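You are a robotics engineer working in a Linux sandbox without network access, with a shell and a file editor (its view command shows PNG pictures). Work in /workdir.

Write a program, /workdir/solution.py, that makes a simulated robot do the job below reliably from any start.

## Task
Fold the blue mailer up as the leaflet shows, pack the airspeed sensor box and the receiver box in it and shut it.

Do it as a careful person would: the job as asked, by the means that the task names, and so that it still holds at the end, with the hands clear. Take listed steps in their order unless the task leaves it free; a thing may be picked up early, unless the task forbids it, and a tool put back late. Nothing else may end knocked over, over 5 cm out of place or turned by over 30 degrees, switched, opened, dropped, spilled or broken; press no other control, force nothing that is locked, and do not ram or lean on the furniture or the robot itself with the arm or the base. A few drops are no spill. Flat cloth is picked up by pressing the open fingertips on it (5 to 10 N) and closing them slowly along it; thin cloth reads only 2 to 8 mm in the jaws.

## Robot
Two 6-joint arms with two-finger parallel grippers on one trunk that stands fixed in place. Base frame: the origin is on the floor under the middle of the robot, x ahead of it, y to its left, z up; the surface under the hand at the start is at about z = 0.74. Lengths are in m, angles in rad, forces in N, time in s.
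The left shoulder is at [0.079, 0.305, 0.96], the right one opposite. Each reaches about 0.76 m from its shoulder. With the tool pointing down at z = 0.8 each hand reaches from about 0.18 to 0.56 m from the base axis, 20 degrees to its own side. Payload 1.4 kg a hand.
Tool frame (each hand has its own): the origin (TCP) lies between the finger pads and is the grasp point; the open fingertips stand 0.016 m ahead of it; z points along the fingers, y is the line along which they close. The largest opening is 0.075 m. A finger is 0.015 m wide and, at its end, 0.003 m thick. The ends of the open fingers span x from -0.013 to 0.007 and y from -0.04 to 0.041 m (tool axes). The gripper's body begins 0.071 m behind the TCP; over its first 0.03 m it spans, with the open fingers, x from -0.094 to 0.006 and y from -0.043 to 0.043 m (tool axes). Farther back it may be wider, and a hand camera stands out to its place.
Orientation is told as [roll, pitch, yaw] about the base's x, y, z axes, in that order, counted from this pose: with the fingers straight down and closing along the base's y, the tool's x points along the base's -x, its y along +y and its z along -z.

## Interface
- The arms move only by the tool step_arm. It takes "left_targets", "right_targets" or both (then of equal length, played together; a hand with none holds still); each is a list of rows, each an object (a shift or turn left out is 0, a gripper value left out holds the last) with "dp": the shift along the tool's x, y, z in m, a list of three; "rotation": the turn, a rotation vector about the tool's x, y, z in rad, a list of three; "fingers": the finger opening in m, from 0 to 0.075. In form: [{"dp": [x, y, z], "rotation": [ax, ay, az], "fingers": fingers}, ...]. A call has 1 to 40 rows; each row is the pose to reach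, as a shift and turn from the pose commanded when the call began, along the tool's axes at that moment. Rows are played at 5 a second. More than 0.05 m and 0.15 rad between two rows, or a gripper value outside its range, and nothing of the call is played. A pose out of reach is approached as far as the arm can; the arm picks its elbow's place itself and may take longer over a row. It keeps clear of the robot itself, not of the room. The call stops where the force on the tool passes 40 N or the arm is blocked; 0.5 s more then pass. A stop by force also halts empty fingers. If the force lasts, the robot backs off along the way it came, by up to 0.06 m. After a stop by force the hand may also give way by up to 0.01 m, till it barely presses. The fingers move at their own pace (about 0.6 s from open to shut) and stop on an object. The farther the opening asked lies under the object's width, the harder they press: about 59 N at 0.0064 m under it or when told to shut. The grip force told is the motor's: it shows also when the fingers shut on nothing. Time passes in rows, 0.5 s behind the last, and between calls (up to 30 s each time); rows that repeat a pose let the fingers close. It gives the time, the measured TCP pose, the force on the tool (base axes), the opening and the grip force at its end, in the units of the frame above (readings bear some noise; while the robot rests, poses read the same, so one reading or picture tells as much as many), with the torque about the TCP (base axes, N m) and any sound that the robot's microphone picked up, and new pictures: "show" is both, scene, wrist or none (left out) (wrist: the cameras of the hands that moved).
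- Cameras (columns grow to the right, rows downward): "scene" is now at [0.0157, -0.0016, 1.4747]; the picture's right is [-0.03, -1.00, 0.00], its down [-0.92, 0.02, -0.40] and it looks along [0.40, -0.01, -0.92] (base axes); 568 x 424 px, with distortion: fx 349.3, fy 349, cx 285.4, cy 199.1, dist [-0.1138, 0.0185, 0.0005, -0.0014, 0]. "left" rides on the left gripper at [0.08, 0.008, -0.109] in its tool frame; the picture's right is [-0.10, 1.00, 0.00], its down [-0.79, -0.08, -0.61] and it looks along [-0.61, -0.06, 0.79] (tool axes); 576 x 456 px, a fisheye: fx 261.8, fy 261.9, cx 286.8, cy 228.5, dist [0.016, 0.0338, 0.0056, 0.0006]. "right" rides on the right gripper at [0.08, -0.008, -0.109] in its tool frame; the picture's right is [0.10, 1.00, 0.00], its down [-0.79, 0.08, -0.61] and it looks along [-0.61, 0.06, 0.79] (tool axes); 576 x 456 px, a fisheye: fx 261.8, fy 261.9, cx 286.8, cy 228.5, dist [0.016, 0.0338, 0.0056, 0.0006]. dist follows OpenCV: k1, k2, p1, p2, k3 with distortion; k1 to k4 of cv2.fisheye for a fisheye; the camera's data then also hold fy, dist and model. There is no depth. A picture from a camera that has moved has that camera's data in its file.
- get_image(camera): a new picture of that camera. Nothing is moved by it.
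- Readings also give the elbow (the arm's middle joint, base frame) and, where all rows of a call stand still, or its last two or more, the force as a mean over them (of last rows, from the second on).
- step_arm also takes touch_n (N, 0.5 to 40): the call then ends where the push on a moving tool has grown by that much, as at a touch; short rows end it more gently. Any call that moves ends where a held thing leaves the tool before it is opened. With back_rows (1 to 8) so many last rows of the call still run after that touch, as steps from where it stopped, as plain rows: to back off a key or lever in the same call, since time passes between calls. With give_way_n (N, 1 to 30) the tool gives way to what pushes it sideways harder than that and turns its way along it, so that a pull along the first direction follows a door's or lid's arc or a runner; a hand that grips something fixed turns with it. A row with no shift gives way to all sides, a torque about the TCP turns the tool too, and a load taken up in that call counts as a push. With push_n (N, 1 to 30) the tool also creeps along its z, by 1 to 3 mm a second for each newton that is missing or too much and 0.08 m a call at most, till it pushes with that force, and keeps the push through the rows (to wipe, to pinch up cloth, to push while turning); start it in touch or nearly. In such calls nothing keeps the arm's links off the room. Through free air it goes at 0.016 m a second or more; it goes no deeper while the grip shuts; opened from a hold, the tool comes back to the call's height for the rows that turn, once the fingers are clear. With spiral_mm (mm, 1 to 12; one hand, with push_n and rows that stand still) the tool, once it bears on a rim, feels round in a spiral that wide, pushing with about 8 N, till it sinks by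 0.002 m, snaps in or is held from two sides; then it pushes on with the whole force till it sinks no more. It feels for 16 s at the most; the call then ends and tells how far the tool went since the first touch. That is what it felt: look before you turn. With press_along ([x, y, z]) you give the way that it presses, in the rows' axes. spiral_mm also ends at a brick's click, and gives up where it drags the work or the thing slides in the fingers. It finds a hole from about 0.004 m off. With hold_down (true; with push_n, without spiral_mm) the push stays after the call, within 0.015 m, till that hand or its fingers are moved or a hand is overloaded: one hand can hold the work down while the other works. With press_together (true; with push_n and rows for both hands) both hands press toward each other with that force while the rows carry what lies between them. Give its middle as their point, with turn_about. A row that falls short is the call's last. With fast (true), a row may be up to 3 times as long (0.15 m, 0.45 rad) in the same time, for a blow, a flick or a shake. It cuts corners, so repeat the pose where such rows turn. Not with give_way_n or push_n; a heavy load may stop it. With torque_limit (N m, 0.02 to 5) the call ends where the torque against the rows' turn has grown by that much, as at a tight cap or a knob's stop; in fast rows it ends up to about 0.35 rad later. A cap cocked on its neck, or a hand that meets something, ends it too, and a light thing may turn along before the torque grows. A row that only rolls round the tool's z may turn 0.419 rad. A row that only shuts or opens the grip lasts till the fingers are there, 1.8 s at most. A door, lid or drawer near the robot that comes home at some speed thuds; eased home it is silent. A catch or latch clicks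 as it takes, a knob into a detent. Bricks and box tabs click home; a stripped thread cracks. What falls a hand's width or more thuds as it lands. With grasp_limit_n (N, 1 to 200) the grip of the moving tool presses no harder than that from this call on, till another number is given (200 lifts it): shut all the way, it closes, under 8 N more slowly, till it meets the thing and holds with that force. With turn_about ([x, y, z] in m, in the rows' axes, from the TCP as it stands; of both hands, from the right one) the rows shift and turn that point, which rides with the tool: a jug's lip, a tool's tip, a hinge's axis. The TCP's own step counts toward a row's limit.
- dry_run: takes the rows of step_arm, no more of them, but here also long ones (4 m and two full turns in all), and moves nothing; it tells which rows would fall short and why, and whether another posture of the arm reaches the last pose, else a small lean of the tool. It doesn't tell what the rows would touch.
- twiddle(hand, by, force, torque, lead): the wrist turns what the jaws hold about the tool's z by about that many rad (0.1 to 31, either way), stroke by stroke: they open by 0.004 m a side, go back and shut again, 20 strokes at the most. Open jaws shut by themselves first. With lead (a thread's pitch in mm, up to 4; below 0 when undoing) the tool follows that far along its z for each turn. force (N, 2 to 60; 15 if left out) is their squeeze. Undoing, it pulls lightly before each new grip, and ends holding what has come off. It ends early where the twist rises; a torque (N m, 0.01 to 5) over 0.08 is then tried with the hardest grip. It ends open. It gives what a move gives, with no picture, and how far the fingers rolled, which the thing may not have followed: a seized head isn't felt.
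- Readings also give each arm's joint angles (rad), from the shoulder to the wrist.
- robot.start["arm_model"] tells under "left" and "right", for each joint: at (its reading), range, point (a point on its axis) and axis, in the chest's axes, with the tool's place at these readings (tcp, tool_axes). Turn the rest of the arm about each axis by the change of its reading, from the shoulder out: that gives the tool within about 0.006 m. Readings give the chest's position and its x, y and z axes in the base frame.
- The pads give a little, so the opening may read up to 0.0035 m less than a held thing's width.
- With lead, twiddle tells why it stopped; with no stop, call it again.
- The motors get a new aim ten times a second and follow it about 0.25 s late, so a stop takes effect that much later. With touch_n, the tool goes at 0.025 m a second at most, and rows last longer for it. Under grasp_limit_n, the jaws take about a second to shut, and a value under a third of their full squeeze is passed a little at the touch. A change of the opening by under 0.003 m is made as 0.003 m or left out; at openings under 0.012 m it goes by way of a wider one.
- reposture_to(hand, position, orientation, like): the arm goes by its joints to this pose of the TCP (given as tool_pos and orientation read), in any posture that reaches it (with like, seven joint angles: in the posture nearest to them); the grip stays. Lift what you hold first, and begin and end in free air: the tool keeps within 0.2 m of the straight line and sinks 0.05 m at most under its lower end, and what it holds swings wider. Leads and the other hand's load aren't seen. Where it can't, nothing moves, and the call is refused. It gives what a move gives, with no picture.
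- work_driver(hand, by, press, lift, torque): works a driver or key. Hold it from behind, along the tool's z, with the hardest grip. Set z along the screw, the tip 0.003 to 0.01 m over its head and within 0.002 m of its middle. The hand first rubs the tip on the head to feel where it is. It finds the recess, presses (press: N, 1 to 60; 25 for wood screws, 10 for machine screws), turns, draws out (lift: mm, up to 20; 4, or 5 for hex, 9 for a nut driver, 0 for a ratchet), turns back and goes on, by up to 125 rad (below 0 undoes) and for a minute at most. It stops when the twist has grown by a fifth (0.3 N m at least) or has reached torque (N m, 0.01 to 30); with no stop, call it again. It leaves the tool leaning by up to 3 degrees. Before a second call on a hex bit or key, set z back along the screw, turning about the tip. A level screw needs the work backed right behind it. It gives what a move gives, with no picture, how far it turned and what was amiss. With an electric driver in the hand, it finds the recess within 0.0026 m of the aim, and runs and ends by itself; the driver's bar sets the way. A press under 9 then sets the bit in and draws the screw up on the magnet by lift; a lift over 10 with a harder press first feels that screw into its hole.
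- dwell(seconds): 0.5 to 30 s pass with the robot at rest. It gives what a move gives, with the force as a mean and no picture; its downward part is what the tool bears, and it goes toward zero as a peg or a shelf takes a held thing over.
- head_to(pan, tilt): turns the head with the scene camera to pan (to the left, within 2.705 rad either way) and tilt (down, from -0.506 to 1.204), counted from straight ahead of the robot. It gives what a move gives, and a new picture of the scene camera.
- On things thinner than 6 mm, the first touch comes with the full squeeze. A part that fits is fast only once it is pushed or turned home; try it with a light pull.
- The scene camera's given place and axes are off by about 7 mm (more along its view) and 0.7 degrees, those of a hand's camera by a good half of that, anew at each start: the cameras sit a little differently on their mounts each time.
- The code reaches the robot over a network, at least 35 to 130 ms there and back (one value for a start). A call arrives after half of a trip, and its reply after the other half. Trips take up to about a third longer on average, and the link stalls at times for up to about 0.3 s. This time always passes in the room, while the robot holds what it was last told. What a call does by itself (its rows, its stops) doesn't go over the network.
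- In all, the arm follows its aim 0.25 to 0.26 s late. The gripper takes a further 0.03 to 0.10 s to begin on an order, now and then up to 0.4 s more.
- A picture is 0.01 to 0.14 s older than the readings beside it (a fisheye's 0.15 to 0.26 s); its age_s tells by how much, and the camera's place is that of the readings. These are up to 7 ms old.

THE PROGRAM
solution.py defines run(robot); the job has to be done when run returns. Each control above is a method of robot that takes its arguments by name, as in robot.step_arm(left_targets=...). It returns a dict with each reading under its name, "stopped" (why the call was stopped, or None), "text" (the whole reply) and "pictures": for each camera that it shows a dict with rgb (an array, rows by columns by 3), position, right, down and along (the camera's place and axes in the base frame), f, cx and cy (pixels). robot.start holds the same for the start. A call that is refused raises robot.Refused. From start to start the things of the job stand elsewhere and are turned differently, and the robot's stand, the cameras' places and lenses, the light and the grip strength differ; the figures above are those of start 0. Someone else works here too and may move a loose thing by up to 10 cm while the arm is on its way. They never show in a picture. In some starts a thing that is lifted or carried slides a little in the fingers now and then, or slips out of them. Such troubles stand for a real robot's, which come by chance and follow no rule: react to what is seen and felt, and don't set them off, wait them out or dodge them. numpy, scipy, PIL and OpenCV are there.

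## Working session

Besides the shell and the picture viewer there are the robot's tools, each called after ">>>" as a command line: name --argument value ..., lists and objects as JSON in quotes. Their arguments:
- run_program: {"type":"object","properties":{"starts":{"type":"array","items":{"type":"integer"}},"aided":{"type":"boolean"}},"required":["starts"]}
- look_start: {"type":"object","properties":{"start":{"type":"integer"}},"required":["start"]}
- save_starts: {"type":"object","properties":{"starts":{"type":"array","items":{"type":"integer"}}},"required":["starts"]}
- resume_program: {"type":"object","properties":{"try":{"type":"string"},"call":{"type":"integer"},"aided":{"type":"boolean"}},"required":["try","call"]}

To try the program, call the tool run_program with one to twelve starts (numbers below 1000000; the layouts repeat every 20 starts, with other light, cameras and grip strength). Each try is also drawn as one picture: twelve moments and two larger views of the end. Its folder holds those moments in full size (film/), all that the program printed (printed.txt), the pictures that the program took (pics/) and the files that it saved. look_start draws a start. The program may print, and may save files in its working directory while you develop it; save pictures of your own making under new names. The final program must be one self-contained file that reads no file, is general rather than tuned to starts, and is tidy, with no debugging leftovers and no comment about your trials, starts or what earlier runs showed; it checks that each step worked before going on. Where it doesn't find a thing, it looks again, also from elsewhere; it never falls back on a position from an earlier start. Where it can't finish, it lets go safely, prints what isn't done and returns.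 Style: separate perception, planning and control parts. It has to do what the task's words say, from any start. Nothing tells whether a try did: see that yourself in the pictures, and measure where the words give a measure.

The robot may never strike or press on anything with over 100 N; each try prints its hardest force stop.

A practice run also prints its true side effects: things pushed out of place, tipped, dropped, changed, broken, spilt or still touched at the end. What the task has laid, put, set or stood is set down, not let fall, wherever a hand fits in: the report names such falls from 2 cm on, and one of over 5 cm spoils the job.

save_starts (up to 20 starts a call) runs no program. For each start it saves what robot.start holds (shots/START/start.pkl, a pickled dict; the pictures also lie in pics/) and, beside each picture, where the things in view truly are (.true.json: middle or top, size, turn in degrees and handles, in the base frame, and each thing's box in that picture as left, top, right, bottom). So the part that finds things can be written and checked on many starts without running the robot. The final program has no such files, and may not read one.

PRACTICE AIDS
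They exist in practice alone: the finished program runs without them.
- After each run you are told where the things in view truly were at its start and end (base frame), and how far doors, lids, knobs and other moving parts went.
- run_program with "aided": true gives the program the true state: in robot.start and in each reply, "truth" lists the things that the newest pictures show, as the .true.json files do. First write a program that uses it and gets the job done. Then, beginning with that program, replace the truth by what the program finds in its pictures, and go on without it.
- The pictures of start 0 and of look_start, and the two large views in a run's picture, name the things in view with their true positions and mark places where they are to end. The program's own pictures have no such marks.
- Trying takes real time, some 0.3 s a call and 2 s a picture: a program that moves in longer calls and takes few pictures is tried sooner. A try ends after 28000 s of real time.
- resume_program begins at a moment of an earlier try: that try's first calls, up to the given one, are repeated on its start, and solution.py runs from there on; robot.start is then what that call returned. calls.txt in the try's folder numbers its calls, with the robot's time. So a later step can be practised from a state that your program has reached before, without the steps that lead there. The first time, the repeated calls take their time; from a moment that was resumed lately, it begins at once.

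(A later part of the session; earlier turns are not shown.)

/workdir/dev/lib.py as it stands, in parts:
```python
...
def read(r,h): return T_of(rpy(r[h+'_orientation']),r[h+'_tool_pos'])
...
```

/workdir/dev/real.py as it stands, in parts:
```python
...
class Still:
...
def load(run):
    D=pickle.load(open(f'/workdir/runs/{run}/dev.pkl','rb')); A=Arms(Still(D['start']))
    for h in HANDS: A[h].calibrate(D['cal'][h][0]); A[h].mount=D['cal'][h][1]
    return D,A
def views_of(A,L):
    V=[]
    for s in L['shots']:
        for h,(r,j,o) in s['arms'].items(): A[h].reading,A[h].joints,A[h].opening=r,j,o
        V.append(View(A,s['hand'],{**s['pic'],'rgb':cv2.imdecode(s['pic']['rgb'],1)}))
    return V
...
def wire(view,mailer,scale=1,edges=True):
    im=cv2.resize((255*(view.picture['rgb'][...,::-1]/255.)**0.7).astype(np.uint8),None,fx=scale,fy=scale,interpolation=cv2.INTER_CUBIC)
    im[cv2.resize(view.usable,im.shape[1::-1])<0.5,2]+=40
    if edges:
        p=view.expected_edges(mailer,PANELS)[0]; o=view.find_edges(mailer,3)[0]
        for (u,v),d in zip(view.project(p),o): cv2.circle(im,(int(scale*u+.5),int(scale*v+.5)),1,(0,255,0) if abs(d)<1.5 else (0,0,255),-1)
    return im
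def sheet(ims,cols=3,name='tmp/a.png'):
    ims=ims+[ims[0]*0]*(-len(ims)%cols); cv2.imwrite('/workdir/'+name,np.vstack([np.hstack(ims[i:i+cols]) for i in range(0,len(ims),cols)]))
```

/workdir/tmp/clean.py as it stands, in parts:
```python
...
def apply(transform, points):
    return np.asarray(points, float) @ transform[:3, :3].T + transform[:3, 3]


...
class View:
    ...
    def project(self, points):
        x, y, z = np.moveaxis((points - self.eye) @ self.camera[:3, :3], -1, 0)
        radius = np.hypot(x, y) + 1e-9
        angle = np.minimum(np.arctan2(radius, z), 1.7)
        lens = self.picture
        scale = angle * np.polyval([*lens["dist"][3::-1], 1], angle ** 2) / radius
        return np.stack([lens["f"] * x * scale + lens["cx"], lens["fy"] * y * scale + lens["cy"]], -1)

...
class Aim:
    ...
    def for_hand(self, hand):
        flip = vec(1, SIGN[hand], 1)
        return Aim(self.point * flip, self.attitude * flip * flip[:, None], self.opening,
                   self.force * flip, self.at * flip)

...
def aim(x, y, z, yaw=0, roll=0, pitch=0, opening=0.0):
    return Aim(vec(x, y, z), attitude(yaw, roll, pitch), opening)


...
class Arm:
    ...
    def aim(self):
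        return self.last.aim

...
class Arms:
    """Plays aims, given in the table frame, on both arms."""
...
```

>>> run_program --starts '[7]' --aided true

```text
start 7: the program ran to its end; ended at 11 s after 79 calls; force stops 0; side effects: none; picture: runs/082_start7/film.png
truly, at the start (base frame, m): blue mailer middle [0.422, 0.048, 0.741], turned -83.0 degrees; airspeed sensor box middle [0.621, 0.273, 0.749], turned 85.0 degrees; blue mailer inside top [0.426, 0.048, 0.743], turned -83.0 degrees; receiver box middle [0.667, -0.115, 0.749], turned 167.0 degrees; blue mailer right front ear middle [0.349, -0.077, 0.741], turned to -0.0 degrees (shut 90.0, open 0.0); blue mailer right wall top middle [0.441, -0.111, 0.741], turned to 0.0 degrees (shut 90.0, open 0.0); blue mailer right outer wall middle [0.436, -0.076, 0.741], turned to -0.0 degrees (shut 90.0, open 0.0); blue mailer right inner wall middle [0.445, -0.145, 0.741], turned to 0.0 degrees (shut 90.0, open 0.0); blue mailer front wall middle [0.335, 0.037, 0.741], turned to 0.0 degrees (shut 90.0, open 0.0); leading edge strip middle [0.467, 0.475, 0.765], turned 0.0 degrees; spruce stringer middle [0.467, 0.522, 0.758], turned 0.0 degrees; trailing edge strip middle [0.467, 0.412, 0.76], turned 0.0 degrees; strip holder middle [0.467, 0.48, 0.75], turned -90.0 degrees; carbon tube middle [0.467, 0.562, 0.759], turned 0.0 degrees; blue mailer right back ear middle [0.521, -0.056, 0.741], turned to 0.0 degrees (shut 90.0, open 0.0); blue mailer back wall middle [0.509, 0.058, 0.741], turned to -0.0 degrees (shut 90.0, open 0.0)
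truly, at the end (base frame, m): blue mailer middle [0.422, 0.048, 0.741], turned -83.0 degrees; airspeed sensor box middle [0.621, 0.273, 0.749], turned 85.0 degrees; blue mailer inside top [0.426, 0.048, 0.743], turned -83.0 degrees; receiver box middle [0.667, -0.115, 0.749], turned 167.0 degrees; blue mailer right inner wall middle [0.445, -0.145, 0.741], turned to 0.0 degrees (shut 90.0, open 0.0); blue mailer right wall top middle [0.441, -0.111, 0.741], turned to 0.0 degrees (shut 90.0, open 0.0); blue mailer right outer wall middle [0.436, -0.076, 0.741], turned to -0.0 degrees (shut 90.0, open 0.0); blue mailer right front ear middle [0.349, -0.077, 0.741], turned to -0.0 degrees (shut 90.0, open 0.0); battery pack middle [0.457, -0.365, 0.75], turned -86.0 degrees; trailing edge strip middle [0.467, 0.412, 0.76], turned 0.0 degrees; blue mailer left inner wall middle [0.399, 0.241, 0.741], turned to 0.0 degrees (shut 90.0, open 0.0); blue mailer right back ear middle [0.521, -0.056, 0.741], turned to 0.0 degrees (shut 90.0, open 0.0); leading edge strip middle [0.467, 0.475, 0.765], turned 0.0 degrees; blue mailer left wall top middle [0.403, 0.207, 0.741], turned to 0.0 degrees (shut 90.0, open 0.0); autopilot middle [0.562, -0.365, 0.748], turned -180.0 degrees; strip holder middle [0.467, 0.48, 0.75], turned -90.0 degrees
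truly, parts that move: blue mailer right front ear turns from 90 (shut) to 0 (open) degrees: -0 at the start, -0 to -0 on the way, -0 at the end; blue mailer right wall top turns from 90 (shut) to 0 (open) degrees: 0 at the start, 0 to 0 on the way, 0 at the end; blue mailer right outer wall turns from 90 (shut) to 0 (open) degrees: -0 at the start, -0 to -0 on the way, -0 at the end; blue mailer right inner wall turns from 90 (shut) to 0 (open) degrees: 0 at the start, 0 to 0 on the way, 0 at the end; blue mailer front wall turns from 90 (shut) to 0 (open) degrees: 0 at the start, 0 to 0 on the way, 0 at the end; blue mailer right back ear turns from 90 (shut) to 0 (open) degrees: 0 at the start, 0 to 0 on the way, 0 at the end; blue mailer back wall turns from 90 (shut) to 0 (open) degrees: -0 at the start, -0 to -0 on the way, -0 at the end; blue mailer left inner wall turns from 90 (shut) to 0 (open) degrees: 0 at the start, 0 to 0 on the way, 0 at the end
((70, 16, -30, 35, 5), "right hand would fall short: row 21, 22, 23, 24, 25, 26, 27, 28, 29, 30, 31, 32, 33, 34, 35, 36, 37, 38, 39, 40 (row 21: the arm would meet the robot's body; short by 0.006 m and 0.0 rad; no clear posture reaches the last pose from here; it does with the tool turned by [-0.087, 0.227, 0.087] rad about the base axes)") ((70, 55, 0, 50, 5), "right hand would fall short: row 29, 30, 31, 32, 33, 34, 35, 36, 37, 38, 39, 40 (row 29: the arm would meet the robot's body; short by 0.007 m and 0.0 rad; no clear posture reaches the last pose from here; it does with the tool turned by [-0.262, 0.017, -0.017] rad about the base axes)")
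```

```bash
cd /workdir && cat > tmp/t2.py <<'E'
exec(open('/workdir/dev/real.py').read())
np.set_printoptions(precision=0,suppress=True)
out,st=pickle.load(open('runs/082_start7/dry.pkl','rb')); A=Arms(Still(st)); R={}
for (y,z,yaw,roll,pitch),t in out:
    m=re.search(r'\(row (\d+): ([^;]*);',t)
    if m:
        x=400-5*(int(m.group(1))-1); T=aim(x,y,z,yaw,roll,pitch).for_hand('right').tool
        R.setdefault((yaw,roll,pitch),[]).append(f"{x}{'' if 'body' in m.group(2) else '*'}{np.int32(apply(T,(80,0,-125))[[0,2]])}")
    else: R.setdefault((yaw,roll,pitch),[]).append('-')
for k,v in R.items(): print(k,' '.join(v))
E
python tmp/t2.py
```

```text
(-30, 35, 5) 300[182 125] 210[ 92 164] 300[182 125] 210[ 92 164] 300[182 125] 235[117 164]
(-30, 50, 5) 310[179 101] 300[169 140] 310[179 101] 300[169 140] 310[179 101] 300[169 140]
(-30, 65, 5) 335*[194  72] 320[179 111] 315[174  72] 320[179 111] 315[174  72] 320[179 111]
(-15, 35, 5) 290[181 125] - 290[181 125] 205[ 96 164] 290[181 125] 230[121 164]
(-15, 50, 5) 295[179 101] 285[169 140] 295[179 101] 285[169 140] 295[179 101] 285[169 140]
(-15, 65, 5) 300[179  72] 300[179 111] 300[179  72] 300[179 111] 300[179  72] 300[179 111]
(0, 35, 5) 270[178 125] - 270[178 125] - 270[178 125] 205[113 164]
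(0, 50, 5) 275[183 101] 260[168 140] 275[183 101] 260[168 140] 275[183 101] 260[168 140]
(0, 65, 5) 275[183  72] 275[183 111] 275[183  72] 275[183 111] 275[183  72] 275[183 111]
(0, 0, 16) 290[174 129] - 290[174 129] - 290[174 129] 220[104 168]
(0, 0, 30) 315[175  98] 300[160 137] 315[175  98] 300[160 137] 315[175  98] 300[160 137]
(45, 10, 25) 255[173 108] - 255[173 108] - 255[173 108] -
(90, -22, 34) 245[217  82] 225[197 121] 245[217  82] 225[197 121] 245[217  82] 225[197 121]
```

```bash
cd /workdir && cat > tmp/t2.py <<'E'
exec(open('/workdir/dev/real.py').read())
D,A=load('081_start0'); V=[v for L in D['looks'][:10] for v in views_of(A,L)]
ims=[]
for i in (1,5,9,13):
    v=V[i]; im=wire(v,None,1,False)
    for x in (605,):
        for y in range(-700,200,100):
            p=v.project(np.array([[x,y,0.],[x,y,100.],[x,y,200.]])); cv2.polylines(im,[np.int32(p)],False,(0,0,255)); cv2.putText(im,str(y),tuple(np.int32(p[0]).tolist()),0,.35,(0,255,255))
    ims.append(im)
sheet(ims,2)
E
python tmp/t2.py
```

```text
(no output)
```

View /workdir/tmp/a.png

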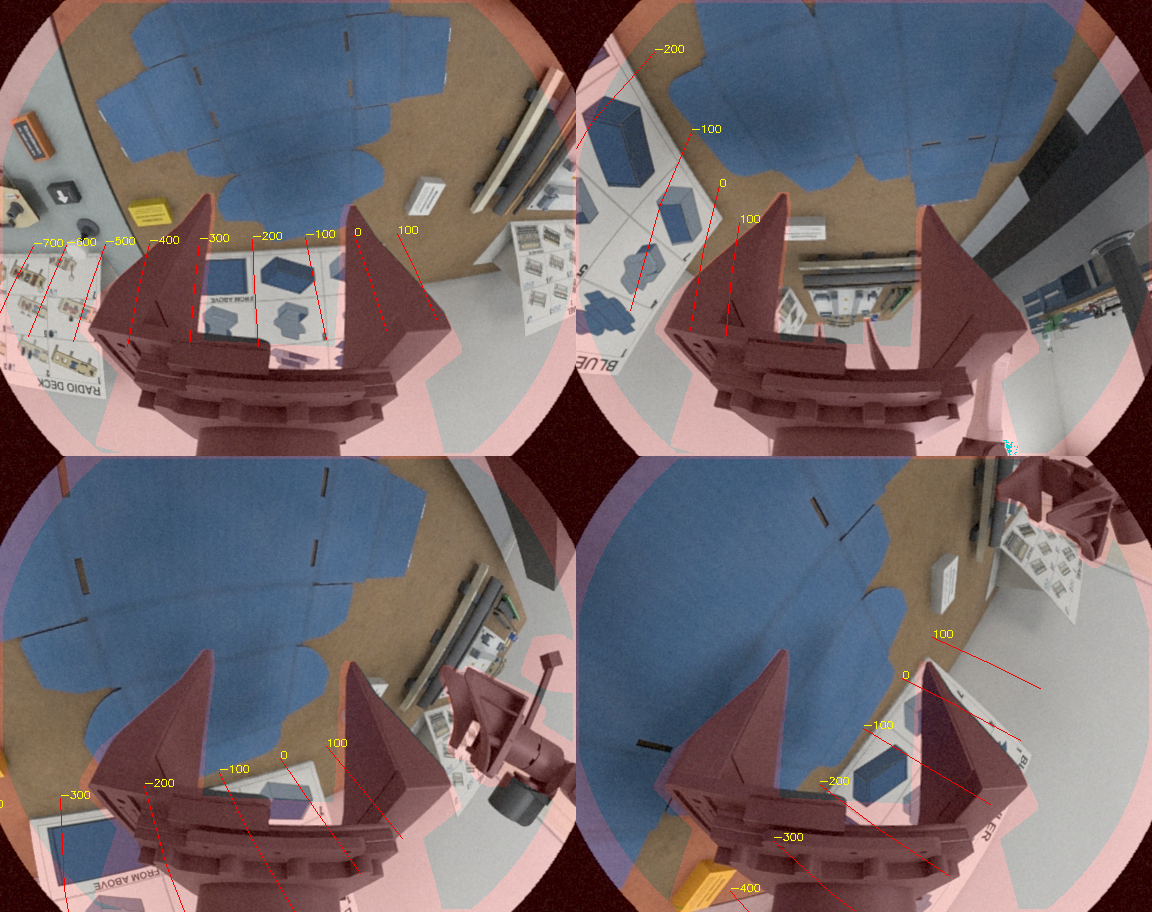

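```bash
cd /workdir; ls; wc -l src/*; cat mk.py
```

```text
dev
mk.py
pics
runs
shots
solution.py
src
start0
tmp
   95 src/p1_geometry.py
  163 src/p2_models.py
  324 src/p3_vision.py
  305 src/p4_arms.py
  301 src/p5_plans.py
  368 src/p6_job.py
 1556 total
# python mk.py [clean] [K=V ...]
import sys,glob
src=''.join(open(f).read() for f in sorted(glob.glob('/workdir/src/p*.py')))
o=dict(CHEAT='True',VERBOSE='False',RESUME='None',LAST='99'); o.update(a.split('=',1) for a in sys.argv[1:] if '=' in a)
if 'clean' not in sys.argv: src+='\n'+'\n'.join(f'{k}={v}' for k,v in o.items())+open('/workdir/dev/tail.py').read()
open('/workdir/solution.py','w').write(src)
```

```bash
cd /workdir; cat src/p1_geometry.py src/p2_models.py
```

```text
"""Folds a blue mailer, packs two small boxes in it and shuts it.

Lengths are in mm, angles in degrees and forces in N, unless stated otherwise.
The table frame is the base frame raised to the table top. The mailer frame lies under
the middle of the mailer's floor, with x towards the lid. Motions are planned for the
left hand and the left half of the mailer, and mirrored for the right.
"""
import re
from copy import copy
from dataclasses import dataclass, field, replace

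import cv2
import numpy as np
from numpy.linalg import inv, norm
from scipy.ndimage import map_coordinates
from scipy.optimize import least_squares
from scipy.spatial.transform import Rotation

HANDS = ("left", "right")
OTHER = {"left": "right", "right": "left"}
SIGN = {"left": 1, "right": -1}
TABLE_HEIGHT = 740.0


class Trouble(Exception):
    """Something did not go as planned."""


# ----------------------------------------------------------------------------------------
# Geometry
# ----------------------------------------------------------------------------------------

X, Y, Z = np.eye(3)
FINGERS_DOWN = np.diag([-1.0, 1.0, -1.0])


def vec(*values):
    return np.array(values, float)


def cos_sin(angle):
    return np.cos(np.radians(angle)), np.sin(np.radians(angle))


def turn(vector):
    """Rotation matrix of a rotation vector."""
    return cv2.Rodrigues(np.radians(np.asarray(vector, float)))[0]


def turn_vector(matrix):
    return np.degrees(Rotation.from_matrix(matrix).as_rotvec())


def nearest_turn(matrix):
    u, _, vt = np.linalg.svd(np.asarray(matrix, float))
    return u @ vt


def frame(rotation=np.eye(3), origin=(0, 0, 0)):
    result = np.eye(4)
    result[:3, :3], result[:3, 3] = rotation, origin
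    return result


def flat_frame(x, y, yaw):
    return frame(turn(yaw * Z), (x, y, 0))


def hinge_frame(point, axis, angle):
    rotation = turn(angle * axis)
    return frame(rotation, point - rotation @ point)


def apply(transform, points):
    return np.asarray(points, float) @ transform[:3, :3].T + transform[:3, 3]


def twist(point, axis):
    """Spatial velocity of a turn by one degree about a line."""
    return np.radians(np.r_[axis, np.cross(point, axis)])


def slide(direction):
    """Spatial velocity of a shift by one mm."""
    return np.r_[0, 0, 0, direction]


def rectangle(x0, x1, y0, y1):
    return [(x0, y0), (x1, y0), (x1, y1), (x0, y1)]


def mirrored(half):
    """Whole outline from its left half."""
    return half + [(x, -y) for x, y in half[::-1]]

# ----------------------------------------------------------------------------------------
# Shapes of the mailer, the boxes and the hands
# ----------------------------------------------------------------------------------------

CARD = 2.6
WALL_X, SIDE_Y, WALL_HEIGHT = 56.4, 93.2, 63.1
LID_X, TUCK_X = 119.3, 229.2
EAR_Y, INNER_Y, INNER_END, WING_Y, WING_END = 90.0, 163.0, 223.6, 82.0, 136.0


@dataclass
class Panel:
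    """A piece of the flat blank, hinged on its parent."""
    parent: str
    pivot: np.ndarray
    axis: np.ndarray
    outline: np.ndarray


def make_panels():
    """The floor, walls, lid and tuck, and the side panels named "left ear" and so on."""
    def panel(parent, x, y, axis, outline):
        return Panel(parent, vec(x, y, CARD / 2), axis, np.array(outline, float))

    panels = {
        "floor": panel(None, 0, 0, Z, rectangle(-WALL_X, WALL_X, -SIDE_Y, SIDE_Y)),
        "front": panel("floor", -WALL_X, 0, Y, mirrored(
            [(-109.5, 2), (-112.4, 7), (-119.5, 10), (-119.5, EAR_Y), (-WALL_X, EAR_Y)])),
        "back": panel("floor", WALL_X, 0, -Y, rectangle(WALL_X, LID_X, -EAR_Y, EAR_Y)),
        "lid": panel("back", LID_X, 0, -Y, rectangle(LID_X, TUCK_X, -WING_Y, WING_Y)),
        "tuck": panel("lid", TUCK_X, 0, -Y, mirrored(
            [(TUCK_X, 77.6), (268, 77.6), (278, 75), (285.3, 67.6), (288, 57.6)])),
    }
    ear = [(59.6, EAR_Y), (117.2, EAR_Y), (115.6, 119), (101.2, 141.6), (60, 141.6)]
    wing = [(120.4, WING_Y), (126.8, 100), (135, 111.5), (144, 120), (156, 129), (168.8, WING_END),
            (204, WING_END), (223, 84), (223, WING_Y)]
    for side in HANDS:
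        for name, parent, y, outline in (
                ("back ear", "back", EAR_Y, ear),
                ("front ear", "front", EAR_Y, [(-x, y) for x, y in ear]),
                ("outer", "floor", SIDE_Y, rectangle(-57.2, 57.2, SIDE_Y, 156.3)),
                ("top", side + " outer", 156.3, rectangle(-53.4, 53.4, 156.3, INNER_Y)),
                ("inner", side + " top", INNER_Y,
                 [(-53.4, INNER_Y), (53.4, INNER_Y), (50.6, INNER_END), (-50.6, INNER_END)]),
                ("wing", "lid", WING_Y, wing)):
            panels[f"{side} {name}"] = panel(parent, 0, SIGN[side] * y, SIGN[side] * X,
                                             np.array(outline) * [1, SIGN[side]])
    return panels


PANELS = make_panels()
PANEL_NUMBER = {name: number for number, name in enumerate(PANELS)}


def carried_by(crease):
    """Names of the panels that turn with a crease."""
    return [crease] + [name for child, panel in PANELS.items() if panel.parent == crease
                       for name in carried_by(child)]


def panel_frames(angles, pose=np.eye(4)):
    """For each panel, the frame that takes its points from the flat blank to where they are."""
    frames = {None: pose}
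    for name, panel in PANELS.items():
        frames[name] = frames[panel.parent] @ hinge_frame(panel.pivot, panel.axis, angles.get(name, 0))
    return {name: frames[name] for name in PANELS}


class Blank:
    """The flat blank as a map of its panels and as points along their edges."""
    CORNER = vec(-130, -235)

    def __init__(self):
        self.map = np.full((860, 940), -1, np.int16)
        points, normals, owners = [], [], []
        for number, panel in enumerate(PANELS.values()):
            corners = panel.outline
            cv2.fillPoly(self.map, [np.int32(2 * (corners - self.CORNER))[:, ::-1]], number)
            way = np.sign(cv2.contourArea(np.float32(corners), oriented=True))
            for a, b in zip(corners, np.roll(corners, -1, 0)):
                count = int(norm(b - a) / 5)
                for t in (np.arange(count) + 0.5) / max(count, 1):
                    points.append([*(a + t * (b - a)), CARD / 2])
                    normals.append(way * vec(b[1] - a[1], a[0] - b[0], 0) / norm(b - a))
                    owners.append(number)
        self.points, self.normals, self.owners = np.array(points), np.array(normals), np.array(owners)
        self.cut = self.panel_at(self.points + 1.2 * self.normals) < 0
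        self.rims = [np.array([[*(a + t * (b - a)), CARD / 2]
                               for a, b in zip(panel.outline, np.roll(panel.outline, -1, 0))
                               for t in np.arange(0, 1, 1 / (1 + int(norm(b - a) / 25)))])
                     for panel in PANELS.values()]

    def panel_at(self, points):
        cell = np.clip(2 * (points[:, :2] - self.CORNER), 0, np.array(self.map.shape) - 1).astype(int)
        return self.map[cell[:, 0], cell[:, 1]]

    def depth(self, frames, eye, points):
        """How far along the ray to each point the first panel is met; 1 is at the point."""
        nearest = np.full(len(points), np.inf)
        for number, placed in enumerate(frames.values()):
            origin = apply(inv(placed), eye)
            rays = (points - eye) @ placed[:3, :3]
            along = (CARD / 2 - origin[2]) / (rays[:, 2] + 1e-9)
            hit = (along > 0) & (self.panel_at(origin + along[:, None] * rays) == number)
            nearest = np.where(hit, np.minimum(nearest, along), nearest)
        return nearest


BLANK = Blank()


@dataclass
class Mailer:
    """Where the mailer is (x, y, yaw) and how far each crease is folded."""
    place: np.ndarray
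    angles: dict = field(default_factory=dict)
    lift: np.ndarray = field(default_factory=lambda: np.zeros(3))   # height, roll and pitch of its floor

    @property
    def pose(self):
        return flat_frame(*self.place)

    @property
    def frames(self):
        return panel_frames(self.angles, self.pose @ frame(turn([*self.lift[1:], 0]), self.lift[0] * Z))

    def __getitem__(self, crease):
        return self.angles.get(crease, 0.0)

    def folded(self, angles):
        return replace(self, angles={**self.angles, **angles})

    def faces(self):
        return [apply(placed, rim) for placed, rim in zip(self.frames.values(), BLANK.rims)]


@dataclass
class Item:
    """A box to be packed; its place is x, y and the yaw of its long side."""
    name: str
    colour: str
    size: np.ndarray
    place: np.ndarray = None

    def corners(self, place):
        return apply(flat_frame(*place), block(*(self.size[0] / 2 * vec(-1, 1)),
                                               *(self.size[1] / 2 * vec(-1, 1)), 0, self.size[2]))


def block(x0, x1, y0, y1, z0, z1):
    return np.array([(x, y, z) for x in (x0, x1) for y in (y0, y1) for z in (z0, z1)], float)


def hand_parts(opening):
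    """Convex pieces of a hand, in its tool frame."""
    parts = [block(-94, 6, -43, 43, -101, -71), block(-77, -11, -33, 33, -270, -101)]
    for sign in (1, -1):
        sections = [[(x, sign * (opening / 2 + y), z) for x in (x0, x1) for y in (0, thickness)]
                    for z, x0, x1, thickness in ((16, -8, 3, 2.5), (-12, -29, 4, 6), (-42, -55, 6, 17),
                                                 (-58, -99, 7, 23), (-72, -99, 8, 23))]
        parts += [np.array(a + b, float) for a, b in zip(sections, sections[1:])]
    return parts
```

```bash
cd /workdir; cat src/p3_vision.py
```

```text
# ----------------------------------------------------------------------------------------
# Perception
# ----------------------------------------------------------------------------------------

JOINT_PLAY = vec(0.1, 0.12, 0.15, 0.3, 0.3, 0.3)      # scatter of the true joints from view to view
ERROR_SPREAD = vec(0.7, 0.7, 0.7, 3.5, 3.5, 3.5, 3, 3, 3, 0.4, 0.4, 0.4)
MOUNT_SPREAD = vec(3, 3, 3, 0.4, 0.4, 0.4)
TIP_MARK = vec(5.5, 1.5, 12.5)                         # the corner of a fingertip that the camera sees


class View:
    """One picture of a hand camera, with the arms as they stood."""

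    def __init__(self, arms, hand, picture):
        self.arm, self.picture = arms[hand], picture
        self.joints, self.opening, self.play = self.arm.joints, self.arm.opening, np.zeros(6)
        axes = nearest_turn(np.transpose([picture["right"], picture["down"], picture["along"]]))
        self.on_tool = inv(self.arm.reading) @ frame(axes, 1000 * np.array(picture["position"]) - TABLE_HEIGHT * Z)
        self.stance = [(arm, arm.joints, arm.opening) for arm in arms.arm.values()]
        red, green, blue = np.moveaxis(cv2.GaussianBlur(picture["rgb"].astype(np.float32), (0, 0), 0.7), 2, 0)
        self.contrast = blue - red
        self.blueness = (blue - red) / (blue + red + 10)
        self.yellowness = (green - blue) / (green + blue + 10)
        self.redness = (red - green) / (red + green + 10)
        self.brightness = (red + green + blue) / 3
        self.locate()
        self.mask_robot()

    def locate(self):
        """Places the camera by the arm's calibration."""
        arm = self.arm
        tool, points, axes = arm.chain.forward(self.joints + self.play)
        tips = TIP_MARK * [1, 0, 1]
        self.camera = tool @ hinge_frame(tips, arm.errors[9:], 1) @ self.on_tool @ frame(turn(arm.mount[3:]), arm.mount[:3])
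        self.camera[2, 3] += arm.sag
        self.eye = self.camera[:3, 3]
        self.joint_twists = np.array([twist(point, axis) for point, axis in zip(points, axes)])
        zeroed, points, axes = arm.chain.forward(ZEROED_JOINTS)
        drifts = [slide(np.radians(np.cross(axis, zeroed[:3, 3] - point))) for point, axis in zip(points, axes)]
        self.error_twists = np.vstack([self.joint_twists - drifts, [slide(axis) for axis in (X, Y, Z)],
                                       [twist(apply(tool, tips), axis) for axis in tool[:3, :3].T]])

    def project(self, points):
        x, y, z = np.moveaxis((points - self.eye) @ self.camera[:3, :3], -1, 0)
        radius = np.hypot(x, y) + 1e-9
        angle = np.minimum(np.arctan2(radius, z), 1.7)
        lens = self.picture
        scale = angle * np.polyval([*lens["dist"][3::-1], 1], angle ** 2) / radius
        return np.stack([lens["f"] * x * scale + lens["cx"], lens["fy"] * y * scale + lens["cy"]], -1)

    def mask_robot(self):
        """Marks the pixels that show neither the robot nor the lens's dark rim."""
        usable = np.zeros(self.brightness.shape, np.uint8)
        cv2.circle(usable, (int(self.picture["cx"]), int(self.picture["cy"])), 295, 1, -1)
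        for arm, joints, opening in self.stance:
            tool = arm.chain.forward(joints)[0]
            parts = hand_parts(opening) + ([] if arm is self.arm else [block(55, 105, -25, 25, -145, -95)])
            for part in parts:
                cloud = np.vstack([part] + [(part + np.roll(part, k, 0)) / 2 for k in range(1, 5)])
                cloud = apply(tool, cloud)
                cloud = cloud[(cloud - self.eye) @ self.camera[:3, 2] > 0]
                if len(cloud) > 2:
                    cv2.fillConvexPoly(usable, cv2.convexHull(np.int32(self.project(cloud))), 0)
        self.usable = cv2.erode(usable, np.ones((7, 7), np.uint8), borderValue=0).astype(np.float32)
        self.evidence = {}

    def share(self, colour):
        """For each pixel, from 0 to 1, whether it has that colour."""
        def ramp(values, low, high):
            return np.clip((values - low) / (high - low), 0, 1)

        if colour == "blue":
            return ramp(self.blueness, 0.1, 0.2)
        yellow = ramp(self.yellowness - 2.2 * self.redness, 0.0, 0.12) * ramp(self.yellowness, 0.15, 0.25)
        if colour == "yellow":
            return yellow
        if colour == "brown":
            return ramp(-self.blueness, 0.14, 0.22) * (1 - yellow)
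        table = np.median(np.r_[self.blueness[self.blueness < -0.2], -0.3])
        return ramp(-np.abs(self.blueness - table - 0.28), -0.085, -0.055) * ramp(self.brightness, 35, 60)

    def agreement(self, colour, polygons):
        """Pixels of that colour under the polygons, less the others there."""
        if colour not in self.evidence:
            self.evidence[colour] = cv2.resize((2 * self.share(colour) - 1) * self.usable, None, fx=0.5, fy=0.5,
                                               interpolation=cv2.INTER_AREA)
        cover = np.zeros(self.evidence[colour].shape, np.uint8)
        for polygon in polygons:
            cv2.fillPoly(cover, [np.int32(8 * polygon - 4)], 1, shift=4)
        return float((cover * self.evidence[colour]).sum())

    def sample(self, image, pixels):
        return map_coordinates(image, [pixels[..., 1], pixels[..., 0]], order=1)

    def expected_edges(self, mailer, names):
        """Points of these panels at which a blue face should be seen to end, and their way across the edge."""
        frames = mailer.frames
        chosen = np.isin(BLANK.owners, [PANEL_NUMBER[name] for name in names])
        owners, cut = BLANK.owners[chosen], BLANK.cut[chosen, None]
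        placed = np.array(list(frames.values()))[owners]
        middle = np.einsum("nij,nj->ni", placed[:, :3, :3], BLANK.points[chosen]) + placed[:, :3, 3]
        outward = np.einsum("nij,nj->ni", placed[:, :3, :3], BLANK.normals[chosen])
        distance = norm(self.eye - middle, axis=1, keepdims=True)
        sight = (self.eye - middle) / distance
        facing = (placed[:, :3, 2] * sight).sum(1, keepdims=True)
        face = placed[:, :3, 2] * np.sign(facing)
        across = np.cross(np.cross(face, outward), sight)
        across /= norm(across, axis=1, keepdims=True) + 1e-9
        points = middle + CARD / 2 * np.where(cut, face, across)
        pixel = distance / self.picture["f"]
        open_view = BLANK.depth(frames, self.eye, points - 2 * pixel * across) > 1 - (3 + 3 / np.abs(facing[:, 0]).clip(0.2)) / distance[:, 0]
        beyond = BLANK.depth(frames, self.eye, points + 3 * pixel * across)
        rim_shows = cut[:, 0] & (CARD * (outward * sight).sum(1) > 1.3 * pixel[:, 0]) & (beyond > 1 - 4 / distance[:, 0])
        keep = open_view & (np.isinf(beyond) | rim_shows) & (np.abs(facing[:, 0]) > 0.12)
        keep &= self.sample(self.usable, self.project(points)) > 0.99
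        return points[keep], across[keep], np.cross(face, outward)[keep], owners[keep]

    def find_edges(self, mailer, reach, names=PANELS):
        """How many pixels beyond each expected edge the nearest real one lies (NaN for none),
        and how the expected one moves with a twist of its panel."""
        points, across, along, owners = self.expected_edges(mailer, names)
        pixels = self.project(points)
        slope = np.stack([self.project(points + 0.1 * axis) - pixels for axis in (X, Y, Z)], -1) / 0.1
        normal = np.einsum("nij,nj->ni", slope, along)[:, ::-1] * [1, -1]
        normal *= np.sign(np.einsum("ni,nij,nj->n", normal, slope, across))[:, None] / (norm(normal, axis=1, keepdims=True) + 1e-9)
        steps = np.arange(-reach - 3.0, reach + 3.5)
        lines = pixels[:, None] + steps[:, None] * normal[:, None]
        contrast, blue, usable = (self.sample(image, lines) for image in (self.contrast, self.blueness, self.usable))
        fall = contrast[:, :-2] - contrast[:, 2:]
        before, here, after = fall[:, 1:-3], fall[:, 2:-2], fall[:, 3:-1]
        inside, outside = blue[:, 1:-5], np.minimum(blue[:, 4:-2], blue[:, 5:-1])
        found = (here >= before) & (here > after) & (inside > 0.15) & (outside < 0.45 * inside) & (usable[:, 6:] > 0.99)
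        where = steps[3:-3] + 0.5 * (after - before) / np.maximum(2 * here - before - after, 1e-6)
        where = np.where(found, where, np.inf)
        offsets = where[np.arange(len(where)), np.abs(where).argmin(1)] if len(where) else np.zeros(0)
        gradient = np.einsum("ni,nij->nj", normal, slope)
        return np.where(np.isfinite(offsets), offsets, np.nan), np.hstack([np.cross(points, gradient), gradient]), owners


def climb(score, values, steps, rounds=4):
    """Pattern search for the highest score, halving the steps from round to round."""
    values, best = np.array(values, float), score(values)
    for scale in 0.5 ** np.arange(rounds):
        for _ in range(12):
            before = best
            for step in np.diag(steps) * scale:
                for trial in (values + step, values - step):
                    if (result := score(trial)) > best:
                        values, best = trial, result
                        break
            if best == before:
                break
    return values, best


def largest_patch(mask):
    count, labels, stats, _ = cv2.connectedComponentsWithStats(mask.astype(np.uint8))
    if count < 2:
        raise Trouble("nothing is to be seen where it is looked for")
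    return labels == 1 + stats[1:, cv2.CC_STAT_AREA].argmax()


def mailer_agreement(views, mailer):
    faces = mailer.faces()
    points, splits = np.vstack(faces), np.cumsum([len(face) for face in faces])[:-1]
    return sum(view.agreement("blue", np.split(view.project(points), splits)) for view in views)


def fit_edges(views, mailer, spreads, reaches, calibrate=False, lift=0.01):
    """Fits the mailer's place, the creases named in `spreads` and, if asked, the arms' calibration.

    Returns the mailer, the share of its expected edges that was seen, and each crease's uncertainty.
    """
    creases, first = list(spreads), mailer
    arms = list(dict.fromkeys(view.arm for view in views)) if calibrate else []
    spread = np.concatenate([[50, 50, 20, 1.5 * lift, lift, lift], list(spreads.values())] + [ERROR_SPREAD for _ in arms]
                            + [JOINT_PLAY for _ in views])
    arm_start = 6 + len(creases)
    view_start = arm_start + 12 * len(arms)
    values = np.concatenate([np.zeros(arm_start)] + [arm.errors for arm in arms]
                            + [view.play for view in views])
    for reach in reaches:
        frames = mailer.frames
        middle, axes = mailer.pose[:3, 3], mailer.pose[:3, :3].T
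        place_twists = np.array([slide(X), slide(Y), twist(middle, Z), slide(Z), twist(middle, axes[0]), twist(middle, axes[1])])
        rows, offsets = [], []
        for number, view in enumerate(views):
            found, wrench, owners = view.find_edges(mailer, reach)
            jacobian = np.zeros((len(found), len(values)))
            jacobian[:, :6] = wrench @ place_twists.T
            for column, name in enumerate(creases, 6):
                hinge = twist(apply(frames[name], PANELS[name].pivot), frames[name][:3, :3] @ PANELS[name].axis)
                jacobian[:, column] = wrench @ hinge * np.isin(owners, [PANEL_NUMBER[n] for n in carried_by(name)])
            if calibrate:
                column = arm_start + 12 * arms.index(view.arm)
                jacobian[:, column:column + 12] = -wrench @ view.error_twists.T
            jacobian[:, view_start + 6 * number:][:, :6] = -wrench @ view.joint_twists.T
            rows.append(jacobian)
            offsets.append(found)
        offsets = np.concatenate(offsets)
        seen = ~np.isnan(offsets)
        jacobian, offsets = np.vstack(rows)[seen], offsets[seen]
        scale, step = max(reach / 4, 0.7), np.zeros(len(values))
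        for _ in range(5):
            weight = 1 / (1 + ((offsets - jacobian @ step) / scale) ** 2) / (2 * scale) ** 2
            information = (jacobian.T * weight) @ jacobian + np.diag(spread ** -2.0)
            step = np.linalg.solve(information, (jacobian.T * weight) @ offsets - values / spread ** 2)
        values += step
        mailer = Mailer(first.place + values[:3], {**first.angles, **{
            name: first[name] + change for name, change in zip(creases, values[6:])}}, first.lift + values[3:6])
        for arm, part in zip(arms, values[arm_start:view_start].reshape(-1, 12)):
            arm.calibrate(part)
        for view, play in zip(views, values[view_start:].reshape(-1, 6)):
            view.play = play.copy()
            view.locate()
    share = (np.abs(offsets - jacobian @ step) < 1.5).sum() / max(len(seen), 1)
    return mailer, share, dict(zip(creases, np.sqrt(np.diag(inv(information)))[6:]))


def fit_mount(views):
    """Finds how one camera sits on its hand, from its open fingertips before changing backgrounds."""
    view, arm = views[0], views[0].arm
    image = np.median([each.brightness + np.abs(each.contrast) for each in views], 0)
    marks = apply(arm.chain.forward(view.joints)[0],
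                  [(TIP_MARK + view.opening / 2 * Y) * [1, sign, 1] for sign in (1, -1)])
    seen = []
    for corner in np.int32(view.project(marks)) - 30:
        patch = cv2.resize(image[corner[1]:, corner[0]:][:60, :60], None, fx=4, fy=4)
        dark = patch < (np.percentile(patch, 3) + np.median(patch[:160])) / 2
        seen.append(corner + (np.argwhere(largest_patch(dark))[:480, ::-1].mean(0) - 1.5) / 4)

    def misfit(mount):
        arm.mount = mount
        view.locate()
        return np.r_[(view.project(marks) - seen).ravel() / 0.4, mount / MOUNT_SPREAD]

    result = least_squares(misfit, np.zeros(6))
    arm.mount = result.x if result.cost < 20 else np.zeros(6)
    for each in views:
        each.locate()
    return result.cost < 20


class TableMap:
    """A grid over the table in reach, onto which views are laid."""
    STEP = 4.0
    CORNER = vec(100, -480)

    def __init__(self):
        self.cells = np.dstack(np.meshgrid(np.arange(100, 760, self.STEP), np.arange(-480, 480, self.STEP), indexing="ij"))

    def votes(self, views, colours, height):
        """For each cell, the share of the views that show one of the colours at that height over it."""
        points = np.dstack([self.cells, np.full(self.cells.shape[:2], height)])
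        total, count = 0, 0.02
        for view in views:
            pixels = view.project(points)
            weight = view.sample(view.usable, pixels) * ((view.eye[2] - height) / norm(view.eye - points, axis=2)) ** 2
            total += weight * view.sample(np.minimum(sum(view.share(colour) for colour in colours), 1), pixels)
            count += weight
        return total / count

    def cover(self, outlines, margin=0):
        """The cells under the convex hulls of some point sets, and up to a margin around them."""
        mask = np.zeros(self.cells.shape[:2], np.uint8)
        for outline in outlines:
            corners = (np.asarray(outline)[:, :2] - self.CORNER) / self.STEP
            cv2.fillConvexPoly(mask, cv2.convexHull(np.int32(16 * corners[:, ::-1])), 1, shift=4)
        return self.STEP * cv2.distanceTransform(1 - mask, cv2.DIST_L2, 5) <= margin


TABLE = TableMap()


def find_blank(views):
    """Finds the flat blank and, from its edges in all the views, calibrates both arms."""
    middle = TABLE.cells[largest_patch(TABLE.votes(views, ["blue"], CARD) > 0.6)].mean(0)
    guesses = [vec(*(middle - 55 * np.array(cos_sin(yaw))), yaw) for yaw in range(-180, 180, 15)]
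    guess = max(guesses, key=lambda place: mailer_agreement(views[:6], Mailer(place)))
    place, _ = climb(lambda place: mailer_agreement(views, Mailer(place)), guess, [16, 16, 6], rounds=2)
    mailer, _, _ = fit_edges(views, Mailer(place), {}, (40, 30, 20, 14, 10, 6), calibrate=True)
    for view in views:
        view.mask_robot()
    return fit_edges(views, mailer, {}, (8, 5, 3, 3), calibrate=True)[:2]


def follow_mailer(views, mailer, ranges, lift):
    """Finds the mailer again near its last place, with the named creases anywhere in their ranges."""
    place, _ = climb(lambda place: mailer_agreement(views, Mailer(place, mailer.angles)), mailer.place, [24, 24, 8], rounds=4)
    spreads = {name: (high - low) / 3 for name, (low, high) in ranges.items()}
    return fit_edges(views, Mailer(place, mailer.angles), spreads, (10, 6, 4, 3), lift=lift)[:2]


def find_item(views, item, within=np.inf):
    """The place of a box, looked for up to some distance from its last one."""
    votes = TABLE.votes(views, [item.colour], item.size[2]).astype(np.float32)
    grid = np.dstack(np.meshgrid(*[TABLE.STEP * np.arange(-16, 17)] * 2, indexing="ij"))
    near = np.isinf(within) or norm(TABLE.cells - item.place[:2], axis=2) < within
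    matches = []
    for yaw in range(0, 180, 10):
        local = grid @ turn(yaw * Z)[:2, :2]
        beyond = np.dstack([local, -local]) - np.tile(item.size[:2], 2) / 2
        outside = beyond.max(2)
        bands = [(beyond.argmax(2) == side) & (outside > 6) & (outside < 20) for side in range(4)]
        top, *sides = (cv2.filter2D(votes, -1, np.float32(area / area.sum())) for area in [outside < 0] + bands)
        match = (top - (np.mean(sides, 0) + np.max(sides, 0)) / 2) * near
        matches.append((match.max(), *TABLE.cells.reshape(-1, 2)[match.argmax()], yaw))
    quality, *guess = max(matches)
    if quality < 0.5:
        raise Trouble(f"the {item.name} is not to be seen")

    def agreement(place):
        corners = item.corners(place)
        return sum(view.agreement(item.colour, [cv2.convexHull(np.float32(view.project(corners)))]) for view in views)

    return climb(agreement, guess, [4, 4, 6])[0]


def find_clear_table(views, mailer, items):
    """The cells of the table that bear nothing, or just the mailer or a box."""
    bare = TABLE.votes(views, ["brown", "blue"], 0) > 0.5
    bare |= TABLE.cover(mailer.faces(), 6) | TABLE.cover([item.corners(item.place) for item in items], 22)
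    return largest_patch(cv2.morphologyEx(bare.astype(np.uint8), cv2.MORPH_OPEN, np.ones((9, 9), np.uint8)))
```

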